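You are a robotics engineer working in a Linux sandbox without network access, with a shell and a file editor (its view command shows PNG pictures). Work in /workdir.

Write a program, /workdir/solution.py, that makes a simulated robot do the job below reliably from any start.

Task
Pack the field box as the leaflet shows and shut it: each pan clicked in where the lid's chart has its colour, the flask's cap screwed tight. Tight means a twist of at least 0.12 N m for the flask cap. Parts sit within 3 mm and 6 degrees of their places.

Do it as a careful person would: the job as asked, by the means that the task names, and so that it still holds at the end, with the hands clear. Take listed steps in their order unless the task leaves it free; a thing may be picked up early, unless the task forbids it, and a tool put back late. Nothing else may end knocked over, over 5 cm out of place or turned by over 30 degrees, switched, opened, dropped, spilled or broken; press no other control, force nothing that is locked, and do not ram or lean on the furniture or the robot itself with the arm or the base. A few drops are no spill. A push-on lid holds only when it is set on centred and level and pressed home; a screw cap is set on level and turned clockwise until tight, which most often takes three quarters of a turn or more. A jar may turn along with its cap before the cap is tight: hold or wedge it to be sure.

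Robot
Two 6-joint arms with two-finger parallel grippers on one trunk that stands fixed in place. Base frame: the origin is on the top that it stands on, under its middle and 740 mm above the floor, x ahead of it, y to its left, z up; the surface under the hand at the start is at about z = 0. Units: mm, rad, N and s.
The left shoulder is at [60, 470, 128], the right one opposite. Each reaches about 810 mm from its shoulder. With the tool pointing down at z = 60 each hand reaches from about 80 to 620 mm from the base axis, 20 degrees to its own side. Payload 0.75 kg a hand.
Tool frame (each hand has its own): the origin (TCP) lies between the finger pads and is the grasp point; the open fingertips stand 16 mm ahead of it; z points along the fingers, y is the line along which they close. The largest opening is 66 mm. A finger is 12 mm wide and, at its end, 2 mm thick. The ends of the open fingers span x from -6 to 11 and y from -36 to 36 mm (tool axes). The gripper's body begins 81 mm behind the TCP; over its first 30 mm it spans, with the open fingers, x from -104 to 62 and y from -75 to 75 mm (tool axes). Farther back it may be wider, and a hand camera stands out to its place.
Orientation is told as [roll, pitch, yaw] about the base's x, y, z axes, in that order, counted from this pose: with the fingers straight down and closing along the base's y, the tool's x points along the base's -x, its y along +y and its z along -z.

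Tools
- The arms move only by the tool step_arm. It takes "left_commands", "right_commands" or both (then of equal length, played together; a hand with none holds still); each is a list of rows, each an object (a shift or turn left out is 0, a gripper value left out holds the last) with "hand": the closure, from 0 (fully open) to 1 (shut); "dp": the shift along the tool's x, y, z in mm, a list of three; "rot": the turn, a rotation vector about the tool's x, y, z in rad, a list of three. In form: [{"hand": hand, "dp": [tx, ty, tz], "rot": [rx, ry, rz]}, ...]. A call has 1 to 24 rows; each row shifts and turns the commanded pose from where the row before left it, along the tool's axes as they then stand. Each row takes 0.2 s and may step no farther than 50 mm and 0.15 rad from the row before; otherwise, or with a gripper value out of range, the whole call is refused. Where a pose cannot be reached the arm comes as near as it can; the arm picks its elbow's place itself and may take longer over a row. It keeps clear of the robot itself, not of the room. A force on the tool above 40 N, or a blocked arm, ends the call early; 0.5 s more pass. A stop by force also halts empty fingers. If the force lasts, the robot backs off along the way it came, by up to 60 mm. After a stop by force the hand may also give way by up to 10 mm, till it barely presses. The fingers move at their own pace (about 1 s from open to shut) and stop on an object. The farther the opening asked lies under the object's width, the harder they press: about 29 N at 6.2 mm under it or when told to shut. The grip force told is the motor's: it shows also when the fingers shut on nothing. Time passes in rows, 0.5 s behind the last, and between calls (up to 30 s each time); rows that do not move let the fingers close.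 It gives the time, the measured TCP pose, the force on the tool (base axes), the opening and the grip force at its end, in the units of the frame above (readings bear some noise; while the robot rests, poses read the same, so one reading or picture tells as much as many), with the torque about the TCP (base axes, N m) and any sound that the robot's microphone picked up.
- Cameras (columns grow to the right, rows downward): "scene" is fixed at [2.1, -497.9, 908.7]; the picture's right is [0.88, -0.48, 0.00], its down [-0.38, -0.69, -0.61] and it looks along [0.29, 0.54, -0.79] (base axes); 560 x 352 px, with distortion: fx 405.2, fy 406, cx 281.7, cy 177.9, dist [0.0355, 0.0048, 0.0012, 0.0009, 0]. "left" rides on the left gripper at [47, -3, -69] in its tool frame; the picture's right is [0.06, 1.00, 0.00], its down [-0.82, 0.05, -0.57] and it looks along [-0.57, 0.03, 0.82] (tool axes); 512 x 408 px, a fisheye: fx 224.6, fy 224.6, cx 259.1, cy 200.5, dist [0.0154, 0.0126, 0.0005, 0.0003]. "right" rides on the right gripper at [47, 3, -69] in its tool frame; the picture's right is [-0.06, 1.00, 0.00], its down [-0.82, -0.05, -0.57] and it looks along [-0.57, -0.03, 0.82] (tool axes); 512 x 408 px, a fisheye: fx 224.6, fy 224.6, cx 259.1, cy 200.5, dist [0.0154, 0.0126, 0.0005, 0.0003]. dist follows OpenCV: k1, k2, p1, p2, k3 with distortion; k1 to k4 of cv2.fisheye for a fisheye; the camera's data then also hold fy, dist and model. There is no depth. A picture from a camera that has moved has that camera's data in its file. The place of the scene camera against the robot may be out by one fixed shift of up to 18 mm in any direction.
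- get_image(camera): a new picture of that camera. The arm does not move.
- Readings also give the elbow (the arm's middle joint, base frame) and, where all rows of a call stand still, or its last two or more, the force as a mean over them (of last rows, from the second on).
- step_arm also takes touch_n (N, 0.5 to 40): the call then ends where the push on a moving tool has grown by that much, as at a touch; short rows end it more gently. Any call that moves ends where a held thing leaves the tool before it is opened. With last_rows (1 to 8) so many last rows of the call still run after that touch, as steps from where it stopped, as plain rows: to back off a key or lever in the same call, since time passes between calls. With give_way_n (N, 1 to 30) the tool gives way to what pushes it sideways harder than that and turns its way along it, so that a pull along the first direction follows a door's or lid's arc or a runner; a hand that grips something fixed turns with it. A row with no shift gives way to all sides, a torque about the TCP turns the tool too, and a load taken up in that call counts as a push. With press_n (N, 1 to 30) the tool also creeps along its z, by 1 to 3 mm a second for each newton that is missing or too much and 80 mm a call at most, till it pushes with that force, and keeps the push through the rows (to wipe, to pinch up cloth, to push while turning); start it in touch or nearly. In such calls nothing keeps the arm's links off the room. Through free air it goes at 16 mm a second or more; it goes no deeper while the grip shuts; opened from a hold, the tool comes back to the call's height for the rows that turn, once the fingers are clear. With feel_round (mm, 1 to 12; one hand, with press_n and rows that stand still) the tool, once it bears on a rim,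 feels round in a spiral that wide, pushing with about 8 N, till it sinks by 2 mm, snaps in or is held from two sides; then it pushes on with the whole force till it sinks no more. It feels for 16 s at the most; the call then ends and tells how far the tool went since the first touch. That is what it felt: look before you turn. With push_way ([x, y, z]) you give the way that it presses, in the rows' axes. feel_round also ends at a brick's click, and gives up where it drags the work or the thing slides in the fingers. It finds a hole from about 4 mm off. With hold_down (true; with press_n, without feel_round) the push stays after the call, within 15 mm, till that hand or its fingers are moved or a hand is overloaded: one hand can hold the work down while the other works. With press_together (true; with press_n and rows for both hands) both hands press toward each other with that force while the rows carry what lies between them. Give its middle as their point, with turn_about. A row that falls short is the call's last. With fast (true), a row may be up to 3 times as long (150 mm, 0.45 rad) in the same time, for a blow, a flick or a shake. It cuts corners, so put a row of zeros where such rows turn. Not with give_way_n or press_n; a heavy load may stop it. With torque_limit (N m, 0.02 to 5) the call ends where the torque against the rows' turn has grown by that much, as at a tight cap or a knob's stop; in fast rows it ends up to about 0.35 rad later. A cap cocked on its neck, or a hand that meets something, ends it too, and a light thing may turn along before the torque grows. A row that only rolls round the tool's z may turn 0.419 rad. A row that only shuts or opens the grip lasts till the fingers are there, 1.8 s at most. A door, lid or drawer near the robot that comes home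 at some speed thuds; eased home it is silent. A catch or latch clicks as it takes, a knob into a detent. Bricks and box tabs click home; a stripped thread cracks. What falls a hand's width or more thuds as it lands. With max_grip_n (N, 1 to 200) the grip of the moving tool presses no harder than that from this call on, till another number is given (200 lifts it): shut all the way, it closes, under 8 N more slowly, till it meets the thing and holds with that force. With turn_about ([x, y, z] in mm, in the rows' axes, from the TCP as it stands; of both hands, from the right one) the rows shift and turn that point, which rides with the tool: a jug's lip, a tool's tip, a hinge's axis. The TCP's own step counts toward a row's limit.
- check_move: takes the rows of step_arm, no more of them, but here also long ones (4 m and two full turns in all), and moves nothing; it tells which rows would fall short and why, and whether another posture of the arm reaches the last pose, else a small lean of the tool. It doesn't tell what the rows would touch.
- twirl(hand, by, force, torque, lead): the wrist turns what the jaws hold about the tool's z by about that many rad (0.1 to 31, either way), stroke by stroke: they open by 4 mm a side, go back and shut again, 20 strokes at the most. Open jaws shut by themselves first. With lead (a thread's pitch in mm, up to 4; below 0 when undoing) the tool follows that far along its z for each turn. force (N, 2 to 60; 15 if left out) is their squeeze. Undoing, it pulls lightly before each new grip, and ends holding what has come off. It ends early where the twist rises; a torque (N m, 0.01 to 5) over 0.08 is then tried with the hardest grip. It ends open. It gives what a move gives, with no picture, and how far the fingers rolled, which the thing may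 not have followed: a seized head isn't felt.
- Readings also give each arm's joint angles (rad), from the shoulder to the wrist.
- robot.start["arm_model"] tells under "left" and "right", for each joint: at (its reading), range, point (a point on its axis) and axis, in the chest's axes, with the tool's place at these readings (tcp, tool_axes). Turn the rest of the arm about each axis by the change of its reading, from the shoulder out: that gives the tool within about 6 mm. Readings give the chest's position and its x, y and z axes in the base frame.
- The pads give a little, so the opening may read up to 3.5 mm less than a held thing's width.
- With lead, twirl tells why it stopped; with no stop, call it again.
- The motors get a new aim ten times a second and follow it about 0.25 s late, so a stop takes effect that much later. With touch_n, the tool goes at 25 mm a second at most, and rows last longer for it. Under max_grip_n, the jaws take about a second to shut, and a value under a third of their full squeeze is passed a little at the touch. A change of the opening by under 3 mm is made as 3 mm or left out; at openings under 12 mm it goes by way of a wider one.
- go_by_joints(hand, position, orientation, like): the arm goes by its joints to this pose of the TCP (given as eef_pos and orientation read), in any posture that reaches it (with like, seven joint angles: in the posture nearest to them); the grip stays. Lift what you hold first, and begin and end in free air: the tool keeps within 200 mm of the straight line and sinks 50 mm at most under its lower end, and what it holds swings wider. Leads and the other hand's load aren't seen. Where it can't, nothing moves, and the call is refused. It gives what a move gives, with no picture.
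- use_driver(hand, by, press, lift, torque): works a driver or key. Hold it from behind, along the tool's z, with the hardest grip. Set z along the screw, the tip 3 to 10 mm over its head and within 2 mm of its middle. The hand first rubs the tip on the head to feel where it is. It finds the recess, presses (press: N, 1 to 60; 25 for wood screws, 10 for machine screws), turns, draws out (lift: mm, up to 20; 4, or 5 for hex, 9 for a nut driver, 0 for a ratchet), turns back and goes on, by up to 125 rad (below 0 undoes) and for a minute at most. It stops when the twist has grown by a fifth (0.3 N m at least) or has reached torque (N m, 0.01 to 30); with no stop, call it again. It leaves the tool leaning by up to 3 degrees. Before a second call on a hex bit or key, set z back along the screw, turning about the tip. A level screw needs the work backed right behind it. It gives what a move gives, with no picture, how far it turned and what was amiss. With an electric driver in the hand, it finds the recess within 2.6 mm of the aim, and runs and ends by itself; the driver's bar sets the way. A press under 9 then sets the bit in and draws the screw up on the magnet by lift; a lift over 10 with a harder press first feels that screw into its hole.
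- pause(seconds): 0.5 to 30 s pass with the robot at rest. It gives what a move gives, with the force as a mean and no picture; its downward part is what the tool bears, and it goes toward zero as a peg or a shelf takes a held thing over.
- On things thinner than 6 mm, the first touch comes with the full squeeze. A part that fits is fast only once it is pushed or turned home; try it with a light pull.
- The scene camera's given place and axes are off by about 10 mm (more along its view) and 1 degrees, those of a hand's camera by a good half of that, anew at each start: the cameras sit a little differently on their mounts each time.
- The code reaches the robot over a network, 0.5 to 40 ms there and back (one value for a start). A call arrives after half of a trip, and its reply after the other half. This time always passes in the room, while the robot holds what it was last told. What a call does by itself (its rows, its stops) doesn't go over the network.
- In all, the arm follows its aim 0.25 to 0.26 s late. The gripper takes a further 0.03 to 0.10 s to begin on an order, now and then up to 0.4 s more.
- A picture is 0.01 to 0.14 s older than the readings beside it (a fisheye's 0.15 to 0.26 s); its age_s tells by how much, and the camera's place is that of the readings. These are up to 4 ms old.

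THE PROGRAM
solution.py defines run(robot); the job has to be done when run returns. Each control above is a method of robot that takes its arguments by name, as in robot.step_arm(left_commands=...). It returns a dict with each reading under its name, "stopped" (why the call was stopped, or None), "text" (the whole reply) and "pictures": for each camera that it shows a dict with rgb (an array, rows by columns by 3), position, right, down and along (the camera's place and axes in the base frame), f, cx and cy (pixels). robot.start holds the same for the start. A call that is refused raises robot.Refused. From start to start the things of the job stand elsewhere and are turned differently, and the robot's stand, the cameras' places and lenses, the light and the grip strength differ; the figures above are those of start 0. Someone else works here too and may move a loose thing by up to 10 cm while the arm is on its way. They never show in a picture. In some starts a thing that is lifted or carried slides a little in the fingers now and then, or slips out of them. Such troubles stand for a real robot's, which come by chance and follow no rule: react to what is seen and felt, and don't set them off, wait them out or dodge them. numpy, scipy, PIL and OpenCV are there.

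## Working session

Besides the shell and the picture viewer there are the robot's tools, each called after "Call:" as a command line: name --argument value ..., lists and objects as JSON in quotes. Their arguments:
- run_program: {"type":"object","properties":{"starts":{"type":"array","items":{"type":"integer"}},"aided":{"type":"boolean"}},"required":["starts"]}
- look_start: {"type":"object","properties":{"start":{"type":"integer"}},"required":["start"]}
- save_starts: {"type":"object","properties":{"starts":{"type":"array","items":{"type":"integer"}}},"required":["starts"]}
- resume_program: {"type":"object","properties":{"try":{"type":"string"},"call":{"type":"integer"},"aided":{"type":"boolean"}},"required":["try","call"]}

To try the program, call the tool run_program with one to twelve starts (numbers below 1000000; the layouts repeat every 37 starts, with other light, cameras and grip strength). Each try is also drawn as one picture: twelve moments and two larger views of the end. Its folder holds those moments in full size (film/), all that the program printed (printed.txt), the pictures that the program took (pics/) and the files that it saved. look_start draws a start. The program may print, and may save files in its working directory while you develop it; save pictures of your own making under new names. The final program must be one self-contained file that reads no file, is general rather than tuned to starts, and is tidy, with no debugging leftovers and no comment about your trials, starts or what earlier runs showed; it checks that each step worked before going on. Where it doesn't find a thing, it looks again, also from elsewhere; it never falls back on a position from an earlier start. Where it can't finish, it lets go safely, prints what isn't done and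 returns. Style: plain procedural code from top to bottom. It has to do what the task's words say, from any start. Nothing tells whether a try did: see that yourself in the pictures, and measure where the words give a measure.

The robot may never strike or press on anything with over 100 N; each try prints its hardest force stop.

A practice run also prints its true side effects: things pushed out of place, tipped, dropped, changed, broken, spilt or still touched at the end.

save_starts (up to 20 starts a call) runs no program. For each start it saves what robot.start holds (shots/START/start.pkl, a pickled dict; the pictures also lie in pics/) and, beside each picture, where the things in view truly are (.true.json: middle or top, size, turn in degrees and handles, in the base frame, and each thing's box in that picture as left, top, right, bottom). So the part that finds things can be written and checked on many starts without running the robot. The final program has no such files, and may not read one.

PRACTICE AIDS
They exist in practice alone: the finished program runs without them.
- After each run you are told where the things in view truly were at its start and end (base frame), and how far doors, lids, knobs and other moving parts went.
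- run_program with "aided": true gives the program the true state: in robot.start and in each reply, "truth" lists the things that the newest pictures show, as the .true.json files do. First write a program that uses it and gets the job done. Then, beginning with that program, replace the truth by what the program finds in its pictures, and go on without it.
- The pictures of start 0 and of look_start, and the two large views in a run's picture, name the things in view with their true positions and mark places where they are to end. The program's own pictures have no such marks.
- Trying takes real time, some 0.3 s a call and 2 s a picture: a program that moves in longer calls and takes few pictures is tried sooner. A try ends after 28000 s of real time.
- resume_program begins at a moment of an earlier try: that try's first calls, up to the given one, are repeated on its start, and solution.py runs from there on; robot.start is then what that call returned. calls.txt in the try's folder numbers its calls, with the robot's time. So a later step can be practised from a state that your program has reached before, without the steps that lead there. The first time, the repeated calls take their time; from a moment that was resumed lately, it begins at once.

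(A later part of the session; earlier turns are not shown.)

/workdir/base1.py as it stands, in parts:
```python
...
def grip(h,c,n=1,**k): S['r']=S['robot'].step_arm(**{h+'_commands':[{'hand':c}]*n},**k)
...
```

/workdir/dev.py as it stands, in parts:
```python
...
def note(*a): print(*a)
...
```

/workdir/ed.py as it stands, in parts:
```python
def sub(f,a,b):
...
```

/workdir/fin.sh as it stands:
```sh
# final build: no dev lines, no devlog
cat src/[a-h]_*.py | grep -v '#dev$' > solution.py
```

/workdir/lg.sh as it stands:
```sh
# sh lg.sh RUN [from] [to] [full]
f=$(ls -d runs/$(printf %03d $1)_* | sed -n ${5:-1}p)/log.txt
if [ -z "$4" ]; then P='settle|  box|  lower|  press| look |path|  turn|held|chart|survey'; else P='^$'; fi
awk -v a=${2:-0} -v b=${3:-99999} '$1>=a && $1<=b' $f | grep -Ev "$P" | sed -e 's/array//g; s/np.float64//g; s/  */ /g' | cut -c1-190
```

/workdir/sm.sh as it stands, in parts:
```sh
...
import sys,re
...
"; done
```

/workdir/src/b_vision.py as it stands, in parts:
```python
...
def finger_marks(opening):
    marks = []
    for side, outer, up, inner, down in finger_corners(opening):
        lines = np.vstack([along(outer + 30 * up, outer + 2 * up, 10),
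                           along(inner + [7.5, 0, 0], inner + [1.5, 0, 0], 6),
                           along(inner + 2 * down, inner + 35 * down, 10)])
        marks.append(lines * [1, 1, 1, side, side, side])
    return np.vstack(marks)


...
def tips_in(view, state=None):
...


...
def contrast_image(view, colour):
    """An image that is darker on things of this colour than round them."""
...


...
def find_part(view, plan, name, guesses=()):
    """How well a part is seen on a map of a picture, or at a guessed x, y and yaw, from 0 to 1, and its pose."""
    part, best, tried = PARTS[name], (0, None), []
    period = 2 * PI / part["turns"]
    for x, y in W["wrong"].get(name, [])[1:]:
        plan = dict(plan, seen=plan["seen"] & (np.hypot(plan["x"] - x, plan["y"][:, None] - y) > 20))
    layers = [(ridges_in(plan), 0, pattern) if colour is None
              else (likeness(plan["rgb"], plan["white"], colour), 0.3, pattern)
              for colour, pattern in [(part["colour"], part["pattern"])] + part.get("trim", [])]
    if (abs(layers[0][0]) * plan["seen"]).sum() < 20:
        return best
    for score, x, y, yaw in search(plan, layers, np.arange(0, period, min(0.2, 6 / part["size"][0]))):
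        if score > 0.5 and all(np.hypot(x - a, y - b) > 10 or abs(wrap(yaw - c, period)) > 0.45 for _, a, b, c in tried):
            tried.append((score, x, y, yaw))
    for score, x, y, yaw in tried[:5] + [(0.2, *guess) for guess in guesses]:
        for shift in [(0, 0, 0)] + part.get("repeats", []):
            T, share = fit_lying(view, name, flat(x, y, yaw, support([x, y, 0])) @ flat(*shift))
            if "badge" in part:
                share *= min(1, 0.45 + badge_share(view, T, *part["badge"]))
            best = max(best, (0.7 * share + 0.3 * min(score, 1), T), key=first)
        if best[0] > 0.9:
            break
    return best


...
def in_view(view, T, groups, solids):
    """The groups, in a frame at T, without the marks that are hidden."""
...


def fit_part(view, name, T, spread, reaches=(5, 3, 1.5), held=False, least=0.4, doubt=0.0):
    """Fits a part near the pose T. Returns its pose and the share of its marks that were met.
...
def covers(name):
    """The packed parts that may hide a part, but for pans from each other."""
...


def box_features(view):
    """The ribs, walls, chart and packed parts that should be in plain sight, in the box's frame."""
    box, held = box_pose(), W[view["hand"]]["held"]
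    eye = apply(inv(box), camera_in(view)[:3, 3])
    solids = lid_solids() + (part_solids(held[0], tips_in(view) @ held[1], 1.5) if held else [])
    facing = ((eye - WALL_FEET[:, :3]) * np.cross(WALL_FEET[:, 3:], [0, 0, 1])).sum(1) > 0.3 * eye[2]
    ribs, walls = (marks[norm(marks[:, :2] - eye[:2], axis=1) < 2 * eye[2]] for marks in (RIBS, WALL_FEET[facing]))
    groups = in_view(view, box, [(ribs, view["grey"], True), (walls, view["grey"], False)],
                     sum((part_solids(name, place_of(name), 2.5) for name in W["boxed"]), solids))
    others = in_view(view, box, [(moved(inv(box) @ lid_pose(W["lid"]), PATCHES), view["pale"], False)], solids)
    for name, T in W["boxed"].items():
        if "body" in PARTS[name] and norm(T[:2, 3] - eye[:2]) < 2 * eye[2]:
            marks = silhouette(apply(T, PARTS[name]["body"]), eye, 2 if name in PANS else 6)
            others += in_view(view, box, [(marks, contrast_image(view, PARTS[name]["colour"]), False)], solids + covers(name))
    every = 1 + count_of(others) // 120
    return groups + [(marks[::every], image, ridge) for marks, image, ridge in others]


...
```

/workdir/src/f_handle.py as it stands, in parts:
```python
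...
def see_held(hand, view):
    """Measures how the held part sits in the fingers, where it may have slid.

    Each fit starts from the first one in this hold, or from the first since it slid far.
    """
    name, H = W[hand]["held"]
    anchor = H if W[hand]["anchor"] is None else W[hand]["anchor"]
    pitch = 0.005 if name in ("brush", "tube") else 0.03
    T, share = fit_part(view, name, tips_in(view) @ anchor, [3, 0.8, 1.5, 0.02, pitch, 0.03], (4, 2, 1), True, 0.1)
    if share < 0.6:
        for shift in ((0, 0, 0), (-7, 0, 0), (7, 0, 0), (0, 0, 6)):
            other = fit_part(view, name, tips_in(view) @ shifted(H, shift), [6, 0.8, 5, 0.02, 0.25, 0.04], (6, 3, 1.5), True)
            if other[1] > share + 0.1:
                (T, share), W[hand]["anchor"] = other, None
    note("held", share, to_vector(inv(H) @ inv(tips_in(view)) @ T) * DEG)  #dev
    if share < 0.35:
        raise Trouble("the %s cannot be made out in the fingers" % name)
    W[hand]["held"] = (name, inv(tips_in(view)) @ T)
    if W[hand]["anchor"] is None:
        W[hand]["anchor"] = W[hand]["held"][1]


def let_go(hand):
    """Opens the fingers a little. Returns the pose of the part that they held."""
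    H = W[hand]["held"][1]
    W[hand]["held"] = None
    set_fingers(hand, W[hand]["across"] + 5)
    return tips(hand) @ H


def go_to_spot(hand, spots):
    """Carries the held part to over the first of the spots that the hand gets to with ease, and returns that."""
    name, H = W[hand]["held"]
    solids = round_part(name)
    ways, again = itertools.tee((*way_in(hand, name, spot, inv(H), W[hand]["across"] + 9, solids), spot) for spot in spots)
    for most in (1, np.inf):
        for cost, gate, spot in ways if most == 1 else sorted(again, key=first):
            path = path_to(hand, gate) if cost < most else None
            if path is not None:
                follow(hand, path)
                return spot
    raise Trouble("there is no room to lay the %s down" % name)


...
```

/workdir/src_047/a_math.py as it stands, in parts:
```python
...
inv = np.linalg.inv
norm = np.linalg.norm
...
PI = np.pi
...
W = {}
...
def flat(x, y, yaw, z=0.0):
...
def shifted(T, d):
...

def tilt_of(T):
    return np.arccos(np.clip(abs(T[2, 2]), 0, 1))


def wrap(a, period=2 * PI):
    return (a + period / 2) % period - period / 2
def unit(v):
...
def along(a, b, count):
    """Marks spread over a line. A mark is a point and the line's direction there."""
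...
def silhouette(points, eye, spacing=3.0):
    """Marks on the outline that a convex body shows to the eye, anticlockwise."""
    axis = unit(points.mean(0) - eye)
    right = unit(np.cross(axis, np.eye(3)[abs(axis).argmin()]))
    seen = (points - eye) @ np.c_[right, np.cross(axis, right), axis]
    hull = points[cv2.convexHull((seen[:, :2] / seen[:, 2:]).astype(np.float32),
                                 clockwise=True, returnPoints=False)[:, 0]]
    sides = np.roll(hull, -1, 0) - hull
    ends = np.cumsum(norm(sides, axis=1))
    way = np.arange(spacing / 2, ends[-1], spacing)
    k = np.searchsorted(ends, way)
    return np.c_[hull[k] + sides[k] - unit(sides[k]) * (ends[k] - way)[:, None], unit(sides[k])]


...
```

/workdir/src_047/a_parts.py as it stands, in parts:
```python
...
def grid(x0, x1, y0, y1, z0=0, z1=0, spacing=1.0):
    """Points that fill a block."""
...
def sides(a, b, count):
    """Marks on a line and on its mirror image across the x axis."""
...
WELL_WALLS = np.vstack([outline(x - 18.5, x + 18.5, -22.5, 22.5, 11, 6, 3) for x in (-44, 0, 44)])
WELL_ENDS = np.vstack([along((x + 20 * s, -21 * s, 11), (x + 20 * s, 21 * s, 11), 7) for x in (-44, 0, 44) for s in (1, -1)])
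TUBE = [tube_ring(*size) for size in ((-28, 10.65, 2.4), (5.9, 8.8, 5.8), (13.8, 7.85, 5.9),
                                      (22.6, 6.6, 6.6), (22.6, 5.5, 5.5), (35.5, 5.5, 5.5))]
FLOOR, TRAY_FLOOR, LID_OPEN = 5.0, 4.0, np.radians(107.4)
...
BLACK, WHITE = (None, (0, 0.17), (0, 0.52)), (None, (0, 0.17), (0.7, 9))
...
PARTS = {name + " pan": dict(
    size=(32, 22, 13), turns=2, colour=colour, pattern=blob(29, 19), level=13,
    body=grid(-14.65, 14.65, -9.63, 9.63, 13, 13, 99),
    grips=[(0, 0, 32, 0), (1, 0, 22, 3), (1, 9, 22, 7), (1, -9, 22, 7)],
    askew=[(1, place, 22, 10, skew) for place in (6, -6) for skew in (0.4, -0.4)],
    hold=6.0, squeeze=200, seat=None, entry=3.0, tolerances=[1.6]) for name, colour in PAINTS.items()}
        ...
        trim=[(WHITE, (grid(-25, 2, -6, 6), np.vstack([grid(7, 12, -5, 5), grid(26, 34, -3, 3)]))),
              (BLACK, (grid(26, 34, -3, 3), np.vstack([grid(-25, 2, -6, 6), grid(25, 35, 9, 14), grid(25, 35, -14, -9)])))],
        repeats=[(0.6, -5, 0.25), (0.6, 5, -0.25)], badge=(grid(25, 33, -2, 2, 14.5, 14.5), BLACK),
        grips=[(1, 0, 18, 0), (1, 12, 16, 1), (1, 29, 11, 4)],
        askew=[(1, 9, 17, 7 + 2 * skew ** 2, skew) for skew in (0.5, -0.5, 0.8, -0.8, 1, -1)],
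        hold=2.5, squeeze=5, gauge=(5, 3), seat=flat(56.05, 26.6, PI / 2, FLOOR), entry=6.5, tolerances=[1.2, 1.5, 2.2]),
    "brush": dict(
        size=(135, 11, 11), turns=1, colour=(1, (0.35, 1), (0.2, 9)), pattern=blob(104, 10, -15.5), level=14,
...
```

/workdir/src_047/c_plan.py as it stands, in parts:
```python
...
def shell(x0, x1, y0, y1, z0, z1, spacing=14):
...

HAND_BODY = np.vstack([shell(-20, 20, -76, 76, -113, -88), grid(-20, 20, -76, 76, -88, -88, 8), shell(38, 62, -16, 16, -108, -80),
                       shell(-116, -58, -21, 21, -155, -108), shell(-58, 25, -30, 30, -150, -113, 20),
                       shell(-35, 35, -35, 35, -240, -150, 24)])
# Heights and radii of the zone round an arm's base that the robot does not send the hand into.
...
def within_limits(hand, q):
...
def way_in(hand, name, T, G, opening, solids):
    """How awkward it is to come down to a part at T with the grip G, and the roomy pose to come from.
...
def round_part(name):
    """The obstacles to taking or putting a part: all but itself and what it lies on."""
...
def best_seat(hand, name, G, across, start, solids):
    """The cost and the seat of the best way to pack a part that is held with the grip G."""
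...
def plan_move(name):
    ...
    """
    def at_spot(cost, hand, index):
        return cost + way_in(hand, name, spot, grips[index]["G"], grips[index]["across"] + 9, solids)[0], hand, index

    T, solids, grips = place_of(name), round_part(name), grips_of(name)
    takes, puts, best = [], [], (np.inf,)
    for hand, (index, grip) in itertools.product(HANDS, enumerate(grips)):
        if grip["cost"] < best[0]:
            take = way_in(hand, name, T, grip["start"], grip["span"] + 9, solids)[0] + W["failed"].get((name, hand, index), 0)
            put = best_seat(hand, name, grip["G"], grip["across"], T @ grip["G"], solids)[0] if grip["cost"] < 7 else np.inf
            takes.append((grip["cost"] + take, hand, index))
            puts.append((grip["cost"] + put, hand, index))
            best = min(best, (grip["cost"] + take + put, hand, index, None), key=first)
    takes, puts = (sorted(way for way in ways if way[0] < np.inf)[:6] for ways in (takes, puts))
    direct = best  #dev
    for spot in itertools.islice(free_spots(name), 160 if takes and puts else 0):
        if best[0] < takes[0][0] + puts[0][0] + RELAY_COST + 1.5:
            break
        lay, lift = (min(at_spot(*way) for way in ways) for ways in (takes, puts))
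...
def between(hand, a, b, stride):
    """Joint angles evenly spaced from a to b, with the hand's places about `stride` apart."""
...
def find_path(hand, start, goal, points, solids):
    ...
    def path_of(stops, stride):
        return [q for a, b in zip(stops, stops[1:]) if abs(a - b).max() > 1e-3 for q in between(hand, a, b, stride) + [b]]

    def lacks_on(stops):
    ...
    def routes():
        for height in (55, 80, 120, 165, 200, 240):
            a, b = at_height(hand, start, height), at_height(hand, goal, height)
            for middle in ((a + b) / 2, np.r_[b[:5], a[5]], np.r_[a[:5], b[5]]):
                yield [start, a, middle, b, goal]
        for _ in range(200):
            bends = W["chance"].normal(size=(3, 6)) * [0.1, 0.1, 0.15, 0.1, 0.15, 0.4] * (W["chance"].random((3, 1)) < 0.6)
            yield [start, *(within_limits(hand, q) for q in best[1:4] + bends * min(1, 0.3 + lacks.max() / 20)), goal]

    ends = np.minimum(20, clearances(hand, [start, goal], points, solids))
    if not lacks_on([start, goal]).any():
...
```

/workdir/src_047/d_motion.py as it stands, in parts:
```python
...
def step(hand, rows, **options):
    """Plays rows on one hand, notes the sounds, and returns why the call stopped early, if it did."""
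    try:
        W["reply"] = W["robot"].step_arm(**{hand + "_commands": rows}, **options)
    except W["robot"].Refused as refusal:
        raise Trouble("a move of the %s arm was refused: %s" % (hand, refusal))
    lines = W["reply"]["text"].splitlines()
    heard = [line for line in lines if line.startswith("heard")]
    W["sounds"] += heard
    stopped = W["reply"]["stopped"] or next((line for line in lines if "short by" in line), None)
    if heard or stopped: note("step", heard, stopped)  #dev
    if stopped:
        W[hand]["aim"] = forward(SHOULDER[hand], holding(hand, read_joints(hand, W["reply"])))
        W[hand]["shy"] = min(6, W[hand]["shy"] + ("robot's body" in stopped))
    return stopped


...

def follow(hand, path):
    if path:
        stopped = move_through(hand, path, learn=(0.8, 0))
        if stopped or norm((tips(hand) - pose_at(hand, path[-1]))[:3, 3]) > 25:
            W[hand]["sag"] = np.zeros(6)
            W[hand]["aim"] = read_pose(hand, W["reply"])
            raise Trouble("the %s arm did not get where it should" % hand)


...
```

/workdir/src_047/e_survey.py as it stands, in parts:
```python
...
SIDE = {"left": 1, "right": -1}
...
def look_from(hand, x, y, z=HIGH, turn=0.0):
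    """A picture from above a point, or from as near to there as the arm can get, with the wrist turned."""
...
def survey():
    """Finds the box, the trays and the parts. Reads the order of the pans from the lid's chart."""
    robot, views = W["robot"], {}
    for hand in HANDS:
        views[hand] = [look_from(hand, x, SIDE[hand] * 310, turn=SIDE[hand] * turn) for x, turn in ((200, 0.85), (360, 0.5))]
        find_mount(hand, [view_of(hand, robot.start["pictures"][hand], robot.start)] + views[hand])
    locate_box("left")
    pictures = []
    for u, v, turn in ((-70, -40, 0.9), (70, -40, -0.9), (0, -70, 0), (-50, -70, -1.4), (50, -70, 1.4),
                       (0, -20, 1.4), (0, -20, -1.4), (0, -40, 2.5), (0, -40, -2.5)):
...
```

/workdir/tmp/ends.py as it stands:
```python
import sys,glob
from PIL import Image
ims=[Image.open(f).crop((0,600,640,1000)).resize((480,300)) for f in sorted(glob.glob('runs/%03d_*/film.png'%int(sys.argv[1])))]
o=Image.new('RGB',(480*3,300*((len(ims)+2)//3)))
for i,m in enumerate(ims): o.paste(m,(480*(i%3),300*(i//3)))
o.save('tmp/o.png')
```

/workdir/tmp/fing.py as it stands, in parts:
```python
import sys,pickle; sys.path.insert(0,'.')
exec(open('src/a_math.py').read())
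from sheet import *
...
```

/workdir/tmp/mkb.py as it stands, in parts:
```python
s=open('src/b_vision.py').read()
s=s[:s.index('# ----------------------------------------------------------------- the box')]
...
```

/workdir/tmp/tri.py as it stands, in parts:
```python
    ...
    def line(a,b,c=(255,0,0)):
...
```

```bash
cd /workdir && cat > tmp/e.py <<'E'
from ed import *
sub('a_math.py','''def tilt_of(T):
    return np.arccos(np.clip(abs(T[2, 2]), 0, 1))


''','')
sub('a_math.py','''    sides = np.roll(hull, -1, 0) - hull
    ends = np.cumsum(norm(sides, axis=1))
''','''    edges = np.roll(hull, -1, 0) - hull
    ends = np.cumsum(norm(edges, axis=1))
''')
sub('a_math.py','''hull[k] + sides[k] - unit(sides[k]) * (ends[k] - way)[:, None], unit(sides[k])]''','''hull[k] + edges[k] - unit(edges[k]) * (ends[k] - way)[:, None], unit(edges[k])]''')
sub('b_vision.py','''        lines = np.vstack([along(outer + 30 * up, outer + 2 * up, 10),''','''        edges = np.vstack([along(outer + 30 * up, outer + 2 * up, 10),''')
sub('b_vision.py','''marks.append(lines * [1''','''marks.append(edges * [1''')
sub('d_motion.py','''    lines = W["reply"]["text"].splitlines()
    heard = [line for line in lines if line.startswith("heard")]
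    W["sounds"] += heard
    stopped = W["reply"]["stopped"] or next((line for line in lines if "short by" in line), None)
    if heard or stopped: note("step", heard, stopped)  #dev
''','''    told = W["reply"]["text"].splitlines()
    W["sounds"] += [line for line in told if line.startswith("heard")]
    stopped = W["reply"]["stopped"] or next((line for line in told if "short by" in line), None)
    heard = [line for line in told if line.startswith("heard")]  #dev
    if heard or stopped: note("step", heard, stopped)  #dev
''')
sub('f_handle.py','''    name, H = W[hand]["held"]
    note("hover",''','''    H = W[hand]["held"][1]
    name = W[hand]["held"][0]  #dev
    note("hover",''')
sub('a_parts.py','''WELL_ENDS = np.vstack([along((x + 20 * s, -21 * s, 11), (x + 20 * s, 21 * s, 11), 7) for x in (-44, 0, 44) for s in (1, -1)])''',
'''WELL_ENDS = np.vstack([along((x + 20 * s, -21 * s, 11), (x + 20 * s, 21 * s, 11), 7)
                       for x in (-44, 0, 44) for s in (1, -1)])''')
sub('a_parts.py','''              (BLACK, (grid(26, 34, -3, 3), np.vstack([grid(-25, 2, -6, 6), grid(25, 35, 9, 14), grid(25, 35, -14, -9)])))],''',
'''              (BLACK, (grid(26, 34, -3, 3),
                       np.vstack([grid(-25, 2, -6, 6), grid(25, 35, 9, 14), grid(25, 35, -14, -9)])))],''')
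sub('a_parts.py','''seat=flat(56.05, 26.6, PI / 2, FLOOR), entry=6.5, tolerances''','''seat=flat(56.05, 26.6, PI / 2, FLOOR), entry=6.5,
        tolerances''')
sub('b_vision.py','''        if score > 0.5 and all(np.hypot(x - a, y - b) > 10 or abs(wrap(yaw - c, period)) > 0.45 for _, a, b, c in tried):
''','''        known = any(np.hypot(x - a, y - b) <= 10 and abs(wrap(yaw - c, period)) <= 0.45 for _, a, b, c in tried)
        if score > 0.5 and not known:
''')
sub('b_vision.py','''            others += in_view(view, box, [(marks, contrast_image(view, PARTS[name]["colour"]), False)], solids + covers(name))
''','''            image = contrast_image(view, PARTS[name]["colour"])
            others += in_view(view, box, [(marks, image, False)], solids + covers(name))
''')
sub('c_plan.py','''HAND_BODY = np.vstack([shell(-20, 20, -76, 76, -113, -88), grid(-20, 20, -76, 76, -88, -88, 8), shell(38, 62, -16, 16, -108, -80),
                       shell(-116, -58, -21, 21, -155, -108), shell(-58, 25, -30, 30, -150, -113, 20),
                       shell(-35, 35, -35, 35, -240, -150, 24)])''','''# The fingers' rail, the two cameras, the motor and the wrist.
HAND_BODY = np.vstack([shell(-20, 20, -76, 76, -113, -88), grid(-20, 20, -76, 76, -88, -88, 8),
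                       shell(38, 62, -16, 16, -108, -80), shell(-116, -58, -21, 21, -155, -108),
                       shell(-58, 25, -30, 30, -150, -113, 20), shell(-35, 35, -35, 35, -240, -150, 24)])''')
sub('c_plan.py','''            take = way_in(hand, name, T, grip["start"], grip["span"] + 9, solids)[0] + W["failed"].get((name, hand, index), 0)
            put = best_seat(hand, name, grip["G"], grip["across"], T @ grip["G"], solids)[0] if grip["cost"] < 7 else np.inf
''','''            take, put = way_in(hand, name, T, grip["start"], grip["span"] + 9, solids)[0], np.inf
            take += W["failed"].get((name, hand, index), 0)
            if grip["cost"] < 7:
                put = best_seat(hand, name, grip["G"], grip["across"], T @ grip["G"], solids)[0]
''')
sub('c_plan.py','''if abs(a - b).max() > 1e-3 for q in between(hand, a, b, stride) + [b]]''','''if abs(a - b).max() > 1e-3
                for q in between(hand, a, b, stride) + [b]]''')
sub('c_plan.py','''            bends = W["chance"].normal(size=(3, 6)) * [0.1, 0.1, 0.15, 0.1, 0.15, 0.4] * (W["chance"].random((3, 1)) < 0.6)
            yield [start, *(within_limits(hand, q) for q in best[1:4] + bends * min(1, 0.3 + lacks.max() / 20)), goal]
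''','''            bends = W["chance"].normal(size=(3, 6)) * [0.1, 0.1, 0.15, 0.1, 0.15, 0.4]
            bends *= (W["chance"].random((3, 1)) < 0.6) * min(1, 0.3 + lacks.max() / 20)
            yield [start, *within_limits(hand, best[1:4] + bends), goal]
''')
sub('e_survey.py','''        views[hand] = [look_from(hand, x, SIDE[hand] * 310, turn=SIDE[hand] * turn) for x, turn in ((200, 0.85), (360, 0.5))]
''','''        side = SIDE[hand]
        views[hand] = [look_from(hand, x, side * 310, turn=side * turn) for x, turn in ((200, 0.85), (360, 0.5))]
''')
sub('f_handle.py','''            other = fit_part(view, name, tips_in(view) @ shifted(H, shift), [6, 0.8, 5, 0.02, 0.25, 0.04], (6, 3, 1.5), True)
''','''            start = tips_in(view) @ shifted(H, shift)
            other = fit_part(view, name, start, [6, 0.8, 5, 0.02, 0.25, 0.04], (6, 3, 1.5), True)
''')
sub('f_handle.py','''    solids = round_part(name)
    ways, again = itertools.tee((*way_in(hand, name, spot, inv(H), W[hand]["across"] + 9, solids), spot) for spot in spots)
''','''    solids, opening = round_part(name), W[hand]["across"] + 9
    ways, again = itertools.tee((*way_in(hand, name, spot, inv(H), opening, solids), spot) for spot in spots)
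''')
sub('d_motion.py','''def follow(hand, path):
''','''def follow(hand, path):
    """Takes the arm along a path, and checks that it has arrived."""
''')
E
python3 tmp/e.py; cat >> devlog.py <<'E'
def tilt_of(T): return np.arccos(np.clip(abs(T[2, 2]), 0, 1))
E
echo 'def tilt_of(T): return np.arccos(np.clip(abs(T[2, 2]), 0, 1))' >> dev.py; sh fin.sh; awk 'length>120' solution.py; sh mk.sh; python3 plancheck.py 5 26
```

```text
5  -12 l4 l0 l2 l0 l0 l1 l1 l0 l0 - fl:r3 ca:r1[l 10 130 c5] sp:r0 tu:l4 br:r0 er:l0 in:r1 lid l u0 y0 l0 c1 41s
26  -91 l1 l0 l5 l0 l0 l0 l0 l0 l0 - fl:r2 ca:r0[r 0 110 c5] sp:r0 tu:l2 br:r1 er:l0 in:r3 lid l u-35 y180 l0 c3 25s
```

Call:
run_program --starts '[26,31,11,32,13]' --aided true

```text
start 26: the program ran to its end; ended at 924 s after 667 calls; force stops 0; side effects: none; picture: runs/048_start26/film.png
truly, at the start (base frame, mm): field box middle [292.0, 71.0, 16.0], turned -91.0 degrees; white gouache tube middle [444.0, 269.0, 12.0], turned -88.0 degrees; water flask middle [373.0, -144.0, 18.0], turned -77.0 degrees; pocket sponge middle [406.0, -291.0, 15.0], turned -72.0 degrees; pink eraser middle [444.0, 325.0, 12.0], turned -1.0 degrees; pocket brush middle [223.0, -255.0, 18.0], turned -77.0 degrees; mixing insert middle [297.0, -238.0, 10.0], turned -77.0 degrees; lemon pan middle [186.0, 295.0, 7.0], turned -60.0 degrees; tangerine pan middle [360.0, 326.0, 11.0], turned -87.0 degrees; vermilion pan middle [169.0, 372.0, 7.0], turned 180.0 degrees; opera pan middle [445.0, 381.0, 11.0], turned -97.0 degrees; mauve pan middle [362.0, 438.0, 11.0], turned -85.0 degrees; azure pan middle [360.0, 270.0, 11.0], turned -90.0 degrees; lagoon pan middle [278.0, 439.0, 11.0], turned -95.0 degrees;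 leaf green pan middle [361.0, 382.0, 11.0], turned -83.0 degrees; earth brown pan middle [446.0, 437.0, 11.0], turned -88.0 degrees
truly, at the end (base frame, mm): field box middle [295.0, 73.0, 16.0], turned -91.0 degrees; white gouache tube middle [320.0, 17.0, 13.0], turned -92.0 degrees; water flask middle [335.0, -32.0, 19.0], turned -92.0 degrees; pocket sponge middle [281.0, -32.0, 16.0], turned -91.0 degrees; pink eraser middle [240.0, -10.0, 13.0], turned -91.0 degrees; pocket brush middle [243.0, 119.0, 15.0], turned -91.0 degrees; mixing insert middle [311.0, 119.0, 24.0], turned -91.0 degrees; lemon pan middle [337.0, 172.0, 12.0], turned -91.0 degrees; tangerine pan middle [336.0, 145.0, 12.0], turned -91.0 degrees; vermilion pan middle [336.0, 118.0, 12.0], turned 89.0 degrees; opera pan middle [335.0, 91.0, 12.0], turned -91.0 degrees; mauve pan middle [335.0, 64.0, 12.0], turned -91.0 degrees; azure pan middle [287.0, 173.0, 12.0], turned -91.0 degrees; lagoon pan middle [286.0, 146.0, 12.0], turned -91.0 degrees; leaf green pan middle [286.0, 119.0, 12.0], turned -91.0 degrees; earth brown pan middle [285.0, 92.0, 12.0], turned -91.0 degrees
The box is packed and shut.

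start 31: the program ran to its end; ended at 944 s after 711 calls; force stops 0; side effects: none; picture: runs/048_start31/film.png
truly, at the start (base frame, mm): field box middle [254.0, 15.0, 16.0], turned -95.0 degrees; white gouache tube middle [384.0, 227.0, 12.0], turned -87.0 degrees; water flask middle [358.0, -193.0, 18.0], turned -86.0 degrees; pocket sponge middle [367.0, -343.0, 15.0], turned -81.0 degrees; pink eraser middle [384.0, 282.0, 12.0], turned 0.0 degrees; pocket brush middle [193.0, -279.0, 18.0], turned -86.0 degrees; mixing insert middle [268.0, -274.0, 10.0], turned -86.0 degrees; lemon pan middle [221.0, 278.0, 11.0], turned 89.0 degrees; tangerine pan middle [300.0, 282.0, 11.0], turned -86.0 degrees; vermilion pan middle [106.0, 276.0, 7.0], turned 96.0 degrees; opera pan middle [384.0, 338.0, 11.0], turned -96.0 degrees; mauve pan middle [300.0, 394.0, 11.0], turned -84.0 degrees; azure pan middle [300.0, 226.0, 11.0], turned -89.0 degrees; lagoon pan middle [216.0, 394.0, 11.0], turned -94.0 degrees; leaf green pan middle [300.0, 338.0, 11.0], turned -82.0 degrees; earth brown pan middle [384.0, 394.0, 11.0], turned -87.0 degrees
truly, at the end (base frame, mm): field box middle [258.0, 14.0, 16.0], turned -96.0 degrees; white gouache tube middle [278.0, -44.0, 13.0], turned -96.0 degrees; water flask middle [290.0, -93.0, 19.0], turned 174.0 degrees; pocket sponge middle [235.0, -89.0, 16.0], turned -95.0 degrees; pink eraser middle [196.0, -65.0, 13.0], turned -95.0 degrees; pocket brush middle [211.0, 62.0, 16.0], turned -96.0 degrees; mixing insert middle [278.0, 59.0, 24.0], turned -96.0 degrees; lemon pan middle [308.0, 109.0, 12.0], turned 85.0 degrees; tangerine pan middle [305.0, 83.0, 12.0], turned -95.0 degrees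; vermilion pan middle [303.0, 56.0, 12.0], turned 84.0 degrees; opera pan middle [300.0, 29.0, 12.0], turned -96.0 degrees; mauve pan middle [297.0, 2.0, 12.0], turned -96.0 degrees; azure pan middle [258.0, 114.0, 12.0], turned -96.0 degrees; lagoon pan middle [256.0, 88.0, 12.0], turned -96.0 degrees; leaf green pan middle [253.0, 61.0, 12.0], turned -96.0 degrees; earth brown pan middle [250.0, 34.0, 12.0], turned -96.0 degrees
lemon pan: the lemon pan did not click in
opera pan: the fingers did not get round the opera pan
The box is packed and shut.

start 11: the program ran to its end; ended at 1104 s after 766 calls; force stops 0; side effects: none; picture: runs/048_start11/film.png
truly, at the start (base frame, mm): field box middle [253.0, 40.0, 16.0], turned 2.0 degrees; white gouache tube middle [366.0, 205.0, 12.0], turned -91.0 degrees; water flask middle [362.0, -197.0, 18.0], turned -92.0 degrees; pocket sponge middle [357.0, -347.0, 15.0], turned -87.0 degrees; pink eraser middle [370.0, 260.0, 12.0], turned -4.0 degrees; pocket brush middle [189.0, -267.0, 18.0], turned -92.0 degrees; mixing insert middle [264.0, -269.0, 10.0], turned -92.0 degrees; lemon pan middle [186.0, 255.0, 11.0], turned 91.0 degrees; tangerine pan middle [286.0, 265.0, 11.0], turned -90.0 degrees; vermilion pan middle [101.0, 260.0, 7.0], turned -148.0 degrees; opera pan middle [373.0, 316.0, 11.0], turned -100.0 degrees; mauve pan middle [293.0, 377.0, 11.0], turned -88.0 degrees; azure pan middle [283.0, 209.0, 11.0], turned -93.0 degrees; lagoon pan middle [209.0, 382.0, 11.0], turned -98.0 degrees; leaf green pan middle [289.0, 321.0, 11.0], turned -86.0 degrees; earth brown pan middle [377.0, 372.0, 11.0], turned -91.0 degrees
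truly, at the end (base frame, mm): field box middle [254.0, 41.0, 16.0], turned 2.0 degrees; white gouache tube middle [309.0, 70.0, 13.0], turned 1.0 degrees; water flask middle [356.0, 87.0, 19.0], turned -89.0 degrees; pocket sponge middle [358.0, 32.0, 16.0], turned 3.0 degrees; pink eraser middle [341.0, -9.0, 13.0], turned 2.0 degrees; pocket brush middle [209.0, -13.0, 15.0], turned 2.0 degrees; mixing insert middle [207.0, 54.0, 24.0], turned 2.0 degrees; lemon pan middle [152.0, 77.0, 12.0], turned 2.0 degrees; tangerine pan middle [179.0, 78.0, 12.0], turned -178.0 degrees; vermilion pan middle [206.0, 79.0, 12.0], turned -178.0 degrees; opera pan middle [233.0, 80.0, 12.0], turned -178.0 degrees; mauve pan middle [260.0, 81.0, 12.0], turned -177.0 degrees; azure pan middle [154.0, 27.0, 12.0], turned -178.0 degrees; lagoon pan middle [181.0, 28.0, 12.0], turned -177.0 degrees; leaf green pan middle [208.0, 29.0, 12.0], turned -178.0 degrees; earth brown pan middle [235.0, 30.0, 12.0], turned -177.0 degrees
tube: the fingers did not close on the tube as they should
The box is packed and shut.

start 32: the program ran to its end; ended at 974 s after 702 calls; force stops 0; side effects: none; picture: runs/048_start32/film.png
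truly, at the start (base frame, mm): field box middle [302.0, 88.0, 16.0], turned -90.0 degrees; white gouache tube middle [421.0, 281.0, 12.0], turned -86.0 degrees; water flask middle [431.0, -148.0, 18.0], turned -92.0 degrees; pocket sponge middle [426.0, -298.0, 15.0], turned -87.0 degrees; pink eraser middle [421.0, 337.0, 12.0], turned 1.0 degrees; pocket brush middle [258.0, -216.0, 18.0], turned -92.0 degrees; mixing insert middle [333.0, -219.0, 10.0], turned -92.0 degrees; lemon pan middle [177.0, 338.0, 7.0], turned -60.0 degrees; tangerine pan middle [337.0, 336.0, 11.0], turned -85.0 degrees; vermilion pan middle [252.0, 391.0, 11.0], turned -90.0 degrees; opera pan middle [420.0, 393.0, 11.0], turned -95.0 degrees; mauve pan middle [336.0, 448.0, 11.0], turned -83.0 degrees; azure pan middle [337.0, 280.0, 11.0], turned -88.0 degrees; lagoon pan middle [252.0, 447.0, 11.0], turned -93.0 degrees; leaf green pan middle [336.0, 392.0, 11.0], turned -81.0 degrees; earth brown pan middle [420.0, 449.0, 11.0], turned -86.0 degrees
truly, at the end (base frame, mm): field box middle [302.0, 93.0, 16.0], turned -90.0 degrees; white gouache tube middle [327.0, 36.0, 13.0], turned -90.0 degrees; water flask middle [344.0, -11.0, 19.0], turned -91.0 degrees; pocket sponge middle [290.0, -11.0, 16.0], turned -90.0 degrees; pink eraser middle [248.0, 9.0, 13.0], turned -90.0 degrees; pocket brush middle [249.0, 138.0, 16.0], turned -90.0 degrees; mixing insert middle [317.0, 139.0, 24.0], turned -90.0 degrees; lemon pan middle [341.0, 193.0, 12.0], turned -90.0 degrees; tangerine pan middle [342.0, 166.0, 12.0], turned -90.0 degrees; vermilion pan middle [342.0, 139.0, 12.0], turned -90.0 degrees; opera pan middle [342.0, 112.0, 12.0], turned -90.0 degrees; mauve pan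 middle [342.0, 85.0, 12.0], turned -90.0 degrees; azure pan middle [291.0, 193.0, 12.0], turned -90.0 degrees; lagoon pan middle [292.0, 166.0, 12.0], turned -89.0 degrees; leaf green pan middle [292.0, 139.0, 12.0], turned -89.0 degrees; earth brown pan middle [292.0, 112.0, 12.0], turned -90.0 degrees
The box is packed and shut.

start 13: the program ran to its end; ended at 994 s after 687 calls; force stops 0; side effects: none; picture: runs/048_start13/film.png
truly, at the start (base frame, mm): field box middle [291.0, 44.0, 16.0], turned 162.0 degrees; white gouache tube middle [384.0, 227.0, 12.0], turned -87.0 degrees; water flask middle [344.0, -185.0, 18.0], turned -95.0 degrees; pocket sponge middle [330.0, -335.0, 15.0], turned -90.0 degrees; pink eraser middle [384.0, 282.0, 12.0], turned 0.0 degrees; pocket brush middle [167.0, -245.0, 18.0], turned -95.0 degrees; mixing insert middle [242.0, -252.0, 10.0], turned -95.0 degrees; lemon pan middle [113.0, 295.0, 7.0], turned 137.0 degrees; tangerine pan middle [300.0, 282.0, 11.0], turned -86.0 degrees; vermilion pan middle [210.0, 232.0, 11.0], turned 179.0 degrees; opera pan middle [384.0, 338.0, 11.0], turned -96.0 degrees; mauve pan middle [300.0, 394.0, 11.0], turned -84.0 degrees; azure pan middle [300.0, 226.0, 11.0], turned -89.0 degrees; lagoon pan middle [216.0, 394.0, 11.0], turned -94.0 degrees; leaf green pan middle [300.0, 338.0, 11.0], turned -82.0 degrees; earth brown pan middle [384.0, 394.0, 11.0], turned -87.0 degrees
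truly, at the end (base frame, mm): field box middle [293.0, 45.0, 16.0], turned 161.0 degrees; white gouache tube middle [232.0, 38.0, 13.0], turned 160.0 degrees; water flask middle [181.0, 39.0, 19.0], turned 70.0 degrees; pocket sponge middle [199.0, 89.0, 16.0], turned -19.0 degrees; pink eraser middle [230.0, 124.0, 13.0], turned -19.0 degrees; pocket brush middle [350.0, 81.0, 15.0], turned 161.0 degrees; mixing insert middle [331.0, 15.0, 24.0], turned -19.0 degrees; lemon pan middle [375.0, -25.0, 12.0], turned -19.0 degrees; tangerine pan middle [349.0, -16.0, 12.0], turned 161.0 degrees; vermilion pan middle [324.0, -7.0, 12.0], turned 161.0 degrees; opera pan middle [298.0, 1.0, 12.0], turned 161.0 degrees; mauve pan middle [273.0, 10.0, 12.0], turned 161.0 degrees; azure pan middle [391.0, 23.0, 12.0], turned 161.0 degrees; lagoon pan middle [365.0, 31.0, 12.0], turned 162.0 degrees; leaf green pan middle [340.0, 40.0, 12.0], turned 162.0 degrees; earth brown pan middle [314.0, 49.0, 12.0], turned 161.0 degrees
The box is packed and shut.
```

```bash
cd /workdir; cp -r src src_048; sh sm.sh 48 | head -70; python3 tmp/capz.py 48; python3 tmp/ends.py 48
```

```text
## runs/048_start11
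lemon:37 tangerine:38 vermilion:38 opera:34 mauve:53 azure:42 lagoon:39 leaf:38 earth:38 black:56 flask:43 cap:220 sponge:48 tube:117 brush:38 eraser:40 insert:54 
 79.8 search vermilion pan 0.95 [ 97.93 261.7 -0. 0. 0. 122.04] ([101.0, 260.0, 7.0], -148.0, 0, [0.0, 13.0], ([-144.23, 225.17, 7. ]))
 603.6 strokes ((4.884886292930391), 'left', (0.17453292519943295)) [270. 260. 250. 240. 230. 220. 210. 200. 190. 180. 170. 160. 150. 140.]
 864.9 TROUBLE tube the fingers did not close on the tube as they should
 883.1 search tube 0.99 [182.61 -58.78 -0.1 0. 0. -0.7 ] ([183.0, -63.0, 8.0], -91.0, 5, [-1.0, 17.0], ([ -74.59, -101.46, 8. ]))
1099.1 lid -0.25 ['heard: click']
774.9 seen sponge 0.67 (([36.5 , 50.35, -2.04]), (0.0)) ([392.0, -298.0, 15.0], -86.0, 0, [4.0, 26.0], ([ 126.09, -343.61, 15. ]))
## runs/048_start13
lemon:55 tangerine:36 vermilion:34 opera:35 mauve:35 azure:37 lagoon:42 leaf:44 earth:32 black:33 flask:47 cap:196 sponge:42 tube:40 brush:85 eraser:52 insert:42 
 531.9 strokes ((5.032595486694291), 'right', (0.17453292519943295)) [450. 440. 430. 420. 410. 400. 390. 380. 370. 360. 350. 340. 330. 320.]
 988.0 lid 1.07 ['heard: click']
816.3 seen brush 0.71 (([ 2.52, 0.26, -0.47]), (0.0)) ([119.0, 90.0, 5.0], 90.0, 13, [-1.0, 12.0], ([179.17, 14.1 , 5. ]))
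## runs/048_start26
lemon:33 tangerine:26 vermilion:39 opera:37 mauve:32 azure:35 lagoon:40 leaf:39 earth:38 black:53 flask:40 cap:180 sponge:31 tube:45 brush:39 eraser:44 insert:37 
 75.6 search earth brown pan 0.99 [444.96 436.92 3.93 0. 0. 2.25] ([446.0, 437.0, 11.0], -88.0, 0, [4.0, 17.0], ([-368.63, 147.59, 11. ]))
 545.6 strokes ((5.06653835435733), 'right', (0.0)) [510. 500. 490. 480. 470. 460. 450. 440. 430. 420. 410. 400.]
 917.5 lid -0.05 ['heard: click']
326.6 seen leaf green pan 0.81 (([ 28.69, -51.43, -0.89]), (0.0)) ([389.0, 330.0, 11.0], -87.0, 0, [4.0, 17.0], ([-259.62, 90.48, 11. ]))
## runs/048_start31
lemon:108 tangerine:36 vermilion:29 opera:57 mauve:43 azure:35 lagoon:34 leaf:30 earth:36 black:36 flask:51 cap:163 sponge:30 tube:41 brush:50 eraser:40 insert:44 
 110.2 TROUBLE lemon pan the lemon pan did not click in
 222.3 TROUBLE opera pan the fingers did not get round the opera pan
 574.4 strokes ((5.564073849473853), 'right', (0.0)) [540. 530. 520. 510. 500. 490. 480. 470. 460. 450. 440. 430.]
 939.4 lid 1.36 ['heard: click']
233.3 seen opera pan 0.89 (([-24.35, 12.95, 0.33]), (0.0)) ([360.0, 353.0, 11.0], -94.0, 0, [4.0, 17.0], ([-348.12, 68.99, 11. ]))
## runs/048_start32
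lemon:35 tangerine:33 vermilion:32 opera:36 mauve:47 azure:37 lagoon:43 leaf:43 earth:36 black:29 flask:49 cap:190 sponge:37 tube:46 brush:37 eraser:46 insert:42 
 103.3 search flask 0.96 [ 435.27 -137.45 3.43 0. 0. -3.04] ([431.0, -148.0, 18.0], -92.0, 0, [4.0, 31.0], ([236., 129., 18.]))
 580.9 strokes ((5.487387871658734), 'right', (0.17453292519943295)) [520. 510. 500. 490. 480. 470. 460. 450. 440. 430. 420. 410.]
 967.7 lid 0.15 ['heard: click']
048_start11 turn 545.0 hover ['8.12', '0.55'] z ['1.17', '0.66', '0.86', '0.58', '0.72', '0.66', '1.09'] tw [0.09, 0.21, 0.21, 0.22, 0.47]
048_start13 turn 545.0 hover ['11.15', '1.57'] z ['0.49', '1.01', '1.55', '1.69', '1.65', '1.48', '1.14'] tw [0.04, 0.1, 0.12, 0.17, 0.28]
048_start26 turn 545.0 hover ['10.84', '1.95'] z ['1.82', '1.74', '1.54', '1.43', '1.75', '1.86', '0.61'] tw [0.08, 0.18, 0.19, 0.17, 0.3]
048_start31 turn 540.0 hover ['14.43', '0.52'] z ['0.78', '1.16', '0.96', '0.9', '1.25', '1.49', '0.85'] tw [0.01, 0.02, 0.16, 0.18, 0.23]
048_start32 turn 540.0 hover ['13.03', '4.57', '14.15', '1.86'] z ['1.37', '1.25', '1.04', '1.03', '0.97', '0.97', '1.85'] tw [0.03, 0.12, 0.17, 0.19, 0.25]
```

View /workdir/tmp/o.png

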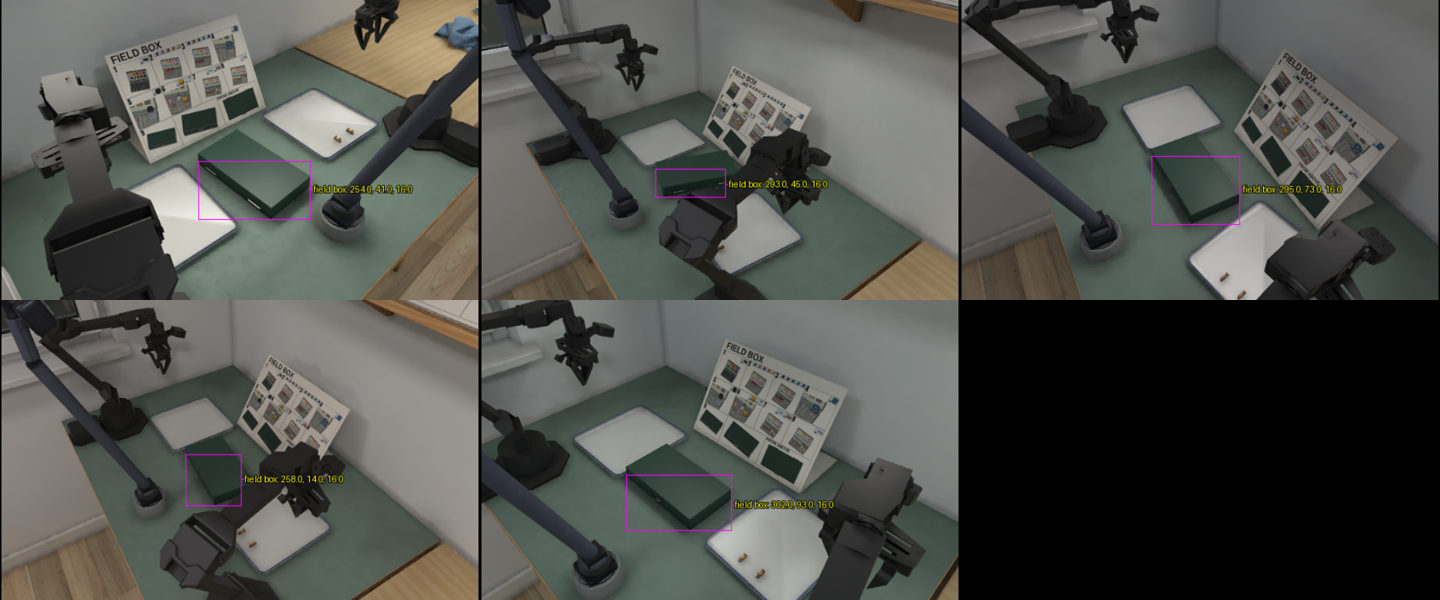

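```bash
cd /workdir && grep -E "  turn| cap |closed" runs/048_start11/log.txt | awk '$1>690 && $1<765' | sed -e 's/array//g; s/np.float64//g; s/  */ /g' | cut -c1-150 | tail -24; echo; sh lg.sh 48 815 900 "" 1; echo; sh lg.sh 48 80 112 full 4 | grep -v -E " box |held" | cut -c1-140 | head -60
```

```text
 704.1 turn 38 150.00 0.05 [ 6.21 -7.89 -1.27] [ 0.64 1.25 -0.85 -0.43 -0.29 0.15]
 705.4 turn 39 140.00 -0.02 [ 4.95 -6.97 -0.84] [ 0.7 1.31 -0.83 -0.1 -0.17 0.04]
 716.9 cap 0.94 [ 0.05 0.18 0.72 -0.05 -0.16 -0. ] [252.17 44.19 0.05] ([355.0, 88.0, 19.0], -87.0, 0, [5.0, 32.0], ([103.32, 41.65, 19. ]))
 720.1 closed 35.30
 721.5 turn 40 260.00 0.06 [-5.5 6.19 0.15] [ 0.97 -0.7 0.46 -0.09 -0.24 0.55]
 722.8 turn 41 250.00 0.07 [-3.85 4.48 0.19] [ 1.29 -0.85 0.27 -0.15 -0.15 0.02]
 724.1 turn 42 240.00 0.02 [ 5.65 -7.09 -1.14] [ 0.52 0.14 0.01 0.07 -0.11 0.6 ]
 725.4 turn 43 230.00 0.06 [ 5.52 -6.7 -0.64] [ 0.4 0.45 -0.39 0.03 -0.25 0.11]
 726.8 turn 44 220.00 0.04 [ 6.24 -7.78 0.09] [ 0.71 0.71 -0.48 -0.22 -0.38 0.54]
 728.1 turn 45 210.00 0.07 [ 4.46 -6.5 -0.24] [ 0.9 0.8 -0.62 -0.11 0.01 0.24]
 729.4 turn 46 200.00 -0.02 [ 3.61 -5.15 -1.32] [ 1.03 0.53 -0.69 -0.17 -0.29 0.26]
 730.7 turn 47 190.00 0.06 [ 4.57 -6.61 -0.28] [ 1.15 0.38 -0.56 0.11 -0.06 0.51]
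 732.1 turn 48 180.00 0.01 [ 4.26 -5.94 -0.42] [ 1.28 0.46 -1.04 -0.2 -0.4 0.14]
 733.4 turn 49 170.00 -0.04 [ 4.8 -6.64 -0.86] [ 1.35 0.55 -0.84 -0.34 -0.41 0.19]
 734.7 turn 50 160.00 0.03 [ 5.04 -6.99 -1.3 ] [ 1.65 0.17 -0.77 -0.28 -0.26 0.27]
 736.1 turn 51 150.00 0.01 [ 4.5 -6.28 0.08] [ 1.53 0.07 -1.31 -0.08 -0.19 0.02]
 737.4 turn 52 140.00 0.09 [ 5.35 -8.13 0.16] [ 1.46 0.24 -1.08 -0.78 -0.38 0.75]
 749.1 cap 0.88 [ 0.02 0.11 0.66 -0.16 -0.14 0. ] [252.11 44.53 0.05] ([355.0, 89.0, 19.0], -87.0, 0, [5.0, 32.0], ([103.37, 42.65, 19. ]))
 753.1 closed 35.30
 754.4 turn 53 260.00 0.21 [-6.68 7.14 0.97] [ 0.24 -0.19 1.32 0.06 -0.21 0.91]
 755.5 turn 54 255.00 0.21 [-6.55 7.23 0.93] [ 0.43 -0.21 1.17 0.3 -0.23 1.53]
 756.7 turn 55 250.00 0.22 [ 0.52 -1.88 4.19] [ 0.82 0.13 -0.17 -0.05 -0.2 0.72]
 757.8 turn 56 245.00 0.47 [-5.03 4.96 -0.07] [ 0.71 -0.34 -0.18 0.05 -0.06 2.29]
 761.5 cap 0.91 [-0.36 -0.67 1.09 -0.04 0.19 0. ] [252.17 44.66 0.05] ([356.0, 87.0, 19.0], -89.0, 0, [5.0, 32.0], ([103.54, 42.41, 19. ]))

 827.4 seen tube 0.95 (([ 1.57, -1.11, -0.88]), (0.0)) ([366.0, 205.0, 12.0], -91.0, 5, [3.0, 21.0], ([117.66, 159.99, 12. ]))
 832.6 closed 10.80 10.50
 852.1 plan tube 3.33 3.33 ('left', 7) [ 8.5 0. 2.5 3.14 -0. 0. ] None
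 856.0 seen tube 0.97 (([ 1.85, 2.25, -2.09]), (0.0)) ([183.0, -63.0, 8.0], -91.0, 5, [-1.0, 17.0], ([ -74.59, -101.46, 8. ]))
 864.2 closed 23.30 3.80
 864.9 TROUBLE tube the fingers did not close on the tube as they should
 883.1 search tube 0.99 [182.61 -58.78 -0.1 0. 0. -0.7 ] ([183.0, -63.0, 8.0], -91.0, 5, [-1.0, 17.0], ([ -74.59, -101.46, 8. ]))
 883.1 plan tube 3.41 3.41 ('left', 1) [-3.5 0. 2.5 3.14 -0. 0. ] None

 80.6 settle [ 3.59 0.25 7.01 -0.34 -0.07 0.27] [-1.21 1.24 2.96] [ 2.1 11.05 7.37]
 81.5 settle [ 0.16 1.63 -0.11 0.76 0.49 -0.13] [-2.01 1.2 2.96] [ 2.6 11.02 7.37]
 82.5 settle [-0.07 0.32 0.09 0.46 0.52 0.27] [-2.01 1.2 2.96] [ 2.6 11.02 7.37]
 82.5 look 12 left [304.32 112.97 18.91]
 82.5 hover [0.48 1.13 6.88 0.32 0.51 0.34] [-0.01 3.92 6.89] ([303.0, 111.0, 18.0], 86.0, 1, [11.0, 25.0], ([-99.91, 40.45, 18. ]))
 82.5 settle [0.57 1.1 1.88 0.36 0.48 0.34] [-2.01 1.2 2.96] [ 2.6 11.02 7.37]
 83.6 settle [ 0.48 -1.08 0.45 0.08 0.01 -0.17] [-1.67 2.36 1.87] [ 2.39 11.75 7.37]
 84.5 settle [ 0.02 -0.36 0.41 0.33 0.21 -0.12] [-1.67 2.36 1.87] [ 2.39 11.75 7.37]
 85.7 lower [ 0.6 0.81 0.68 0.74 0.28 -0.11] [-0.97 1.96 3.78]
 86.8 lower [0.49 0.39 0.67 0.67 0.29 0.24] [-2.72 4.35 5.06]
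 88.2 press [-0.04 -0.2 -0.02 -0.05 0.12 0.19] [-2.96 5.76 12.48]
 89.5 press [-0.01 -0.21 -0.13 -0.13 0.3 0.05] [-2.24 4.34 19.56]
 90.9 press [ 0.01 -0.19 -0.2 -0.31 0.21 -0.03] [-1.72 4.21 27.48]
 91.8 look 13 left [305. 112.34 13.66]
 91.8 hover [0.86 0.56 1.74 0.25 0.47 0.28] [-0.01 3.89 6.9 ] ([303.0, 110.0, 13.0], 85.0, 1, [6.0, 20.0], ([-99.91, 40.45, 13. ]))
 94.7 settle [0.16 0.69 1.12 0.08 0.08 0.31] [-1.67 2.36 1.87] [ 2.39 11.75 7.37]
 95.8 settle [0.27 0.07 3.52 0.03 0.08 0.03] [-1.67 2.36 1.87] [ 2.39 11.75 7.37]
 96.8 settle [-0.02 -0.8 0.59 0.06 0.31 0.06] [-1.67 2.42 2.75] [ 2.39 11.79 7.37]
 97.9 lower [ 0.16 -0.52 4.79 0.35 0.33 -0.05] [-1.05 1.36 2.82]
 99.0 lower [ 0.02 -0.67 4.52 -0.09 0.05 -0.13] [ 0.48 -0.55 11.93]
 100.4 press [-0.28 -0.74 -0.76 -0.43 -0.17 -0.06] [-0.3 0.57 14.49]
 101.7 press [-0.25 -0.75 -0.75 -0.45 -0.28 0.04] [-0.42 0.33 20.4 ]
 103.1 press [-0.23 -0.77 -0.83 -0.46 -0.39 0.07] [-0.33 0.43 28.02]
 104.4 press [-0.32 -0.67 -0.87 -0.64 -0.03 0.13] [-0.97 1.48 33.3 ]
 105.6 press [-0.32 -0.67 -0.87 -0.64 -0.03 0.13] [-0.71 1.23 38.08]
 110.2 TROUBLE lemon pan the lemon pan did not click in
 111.7 plan lemon pan 0.86 0.86 ('left', 3) [-0. -3.45 6.09 -2.13 -2.13 -0.19] None
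```

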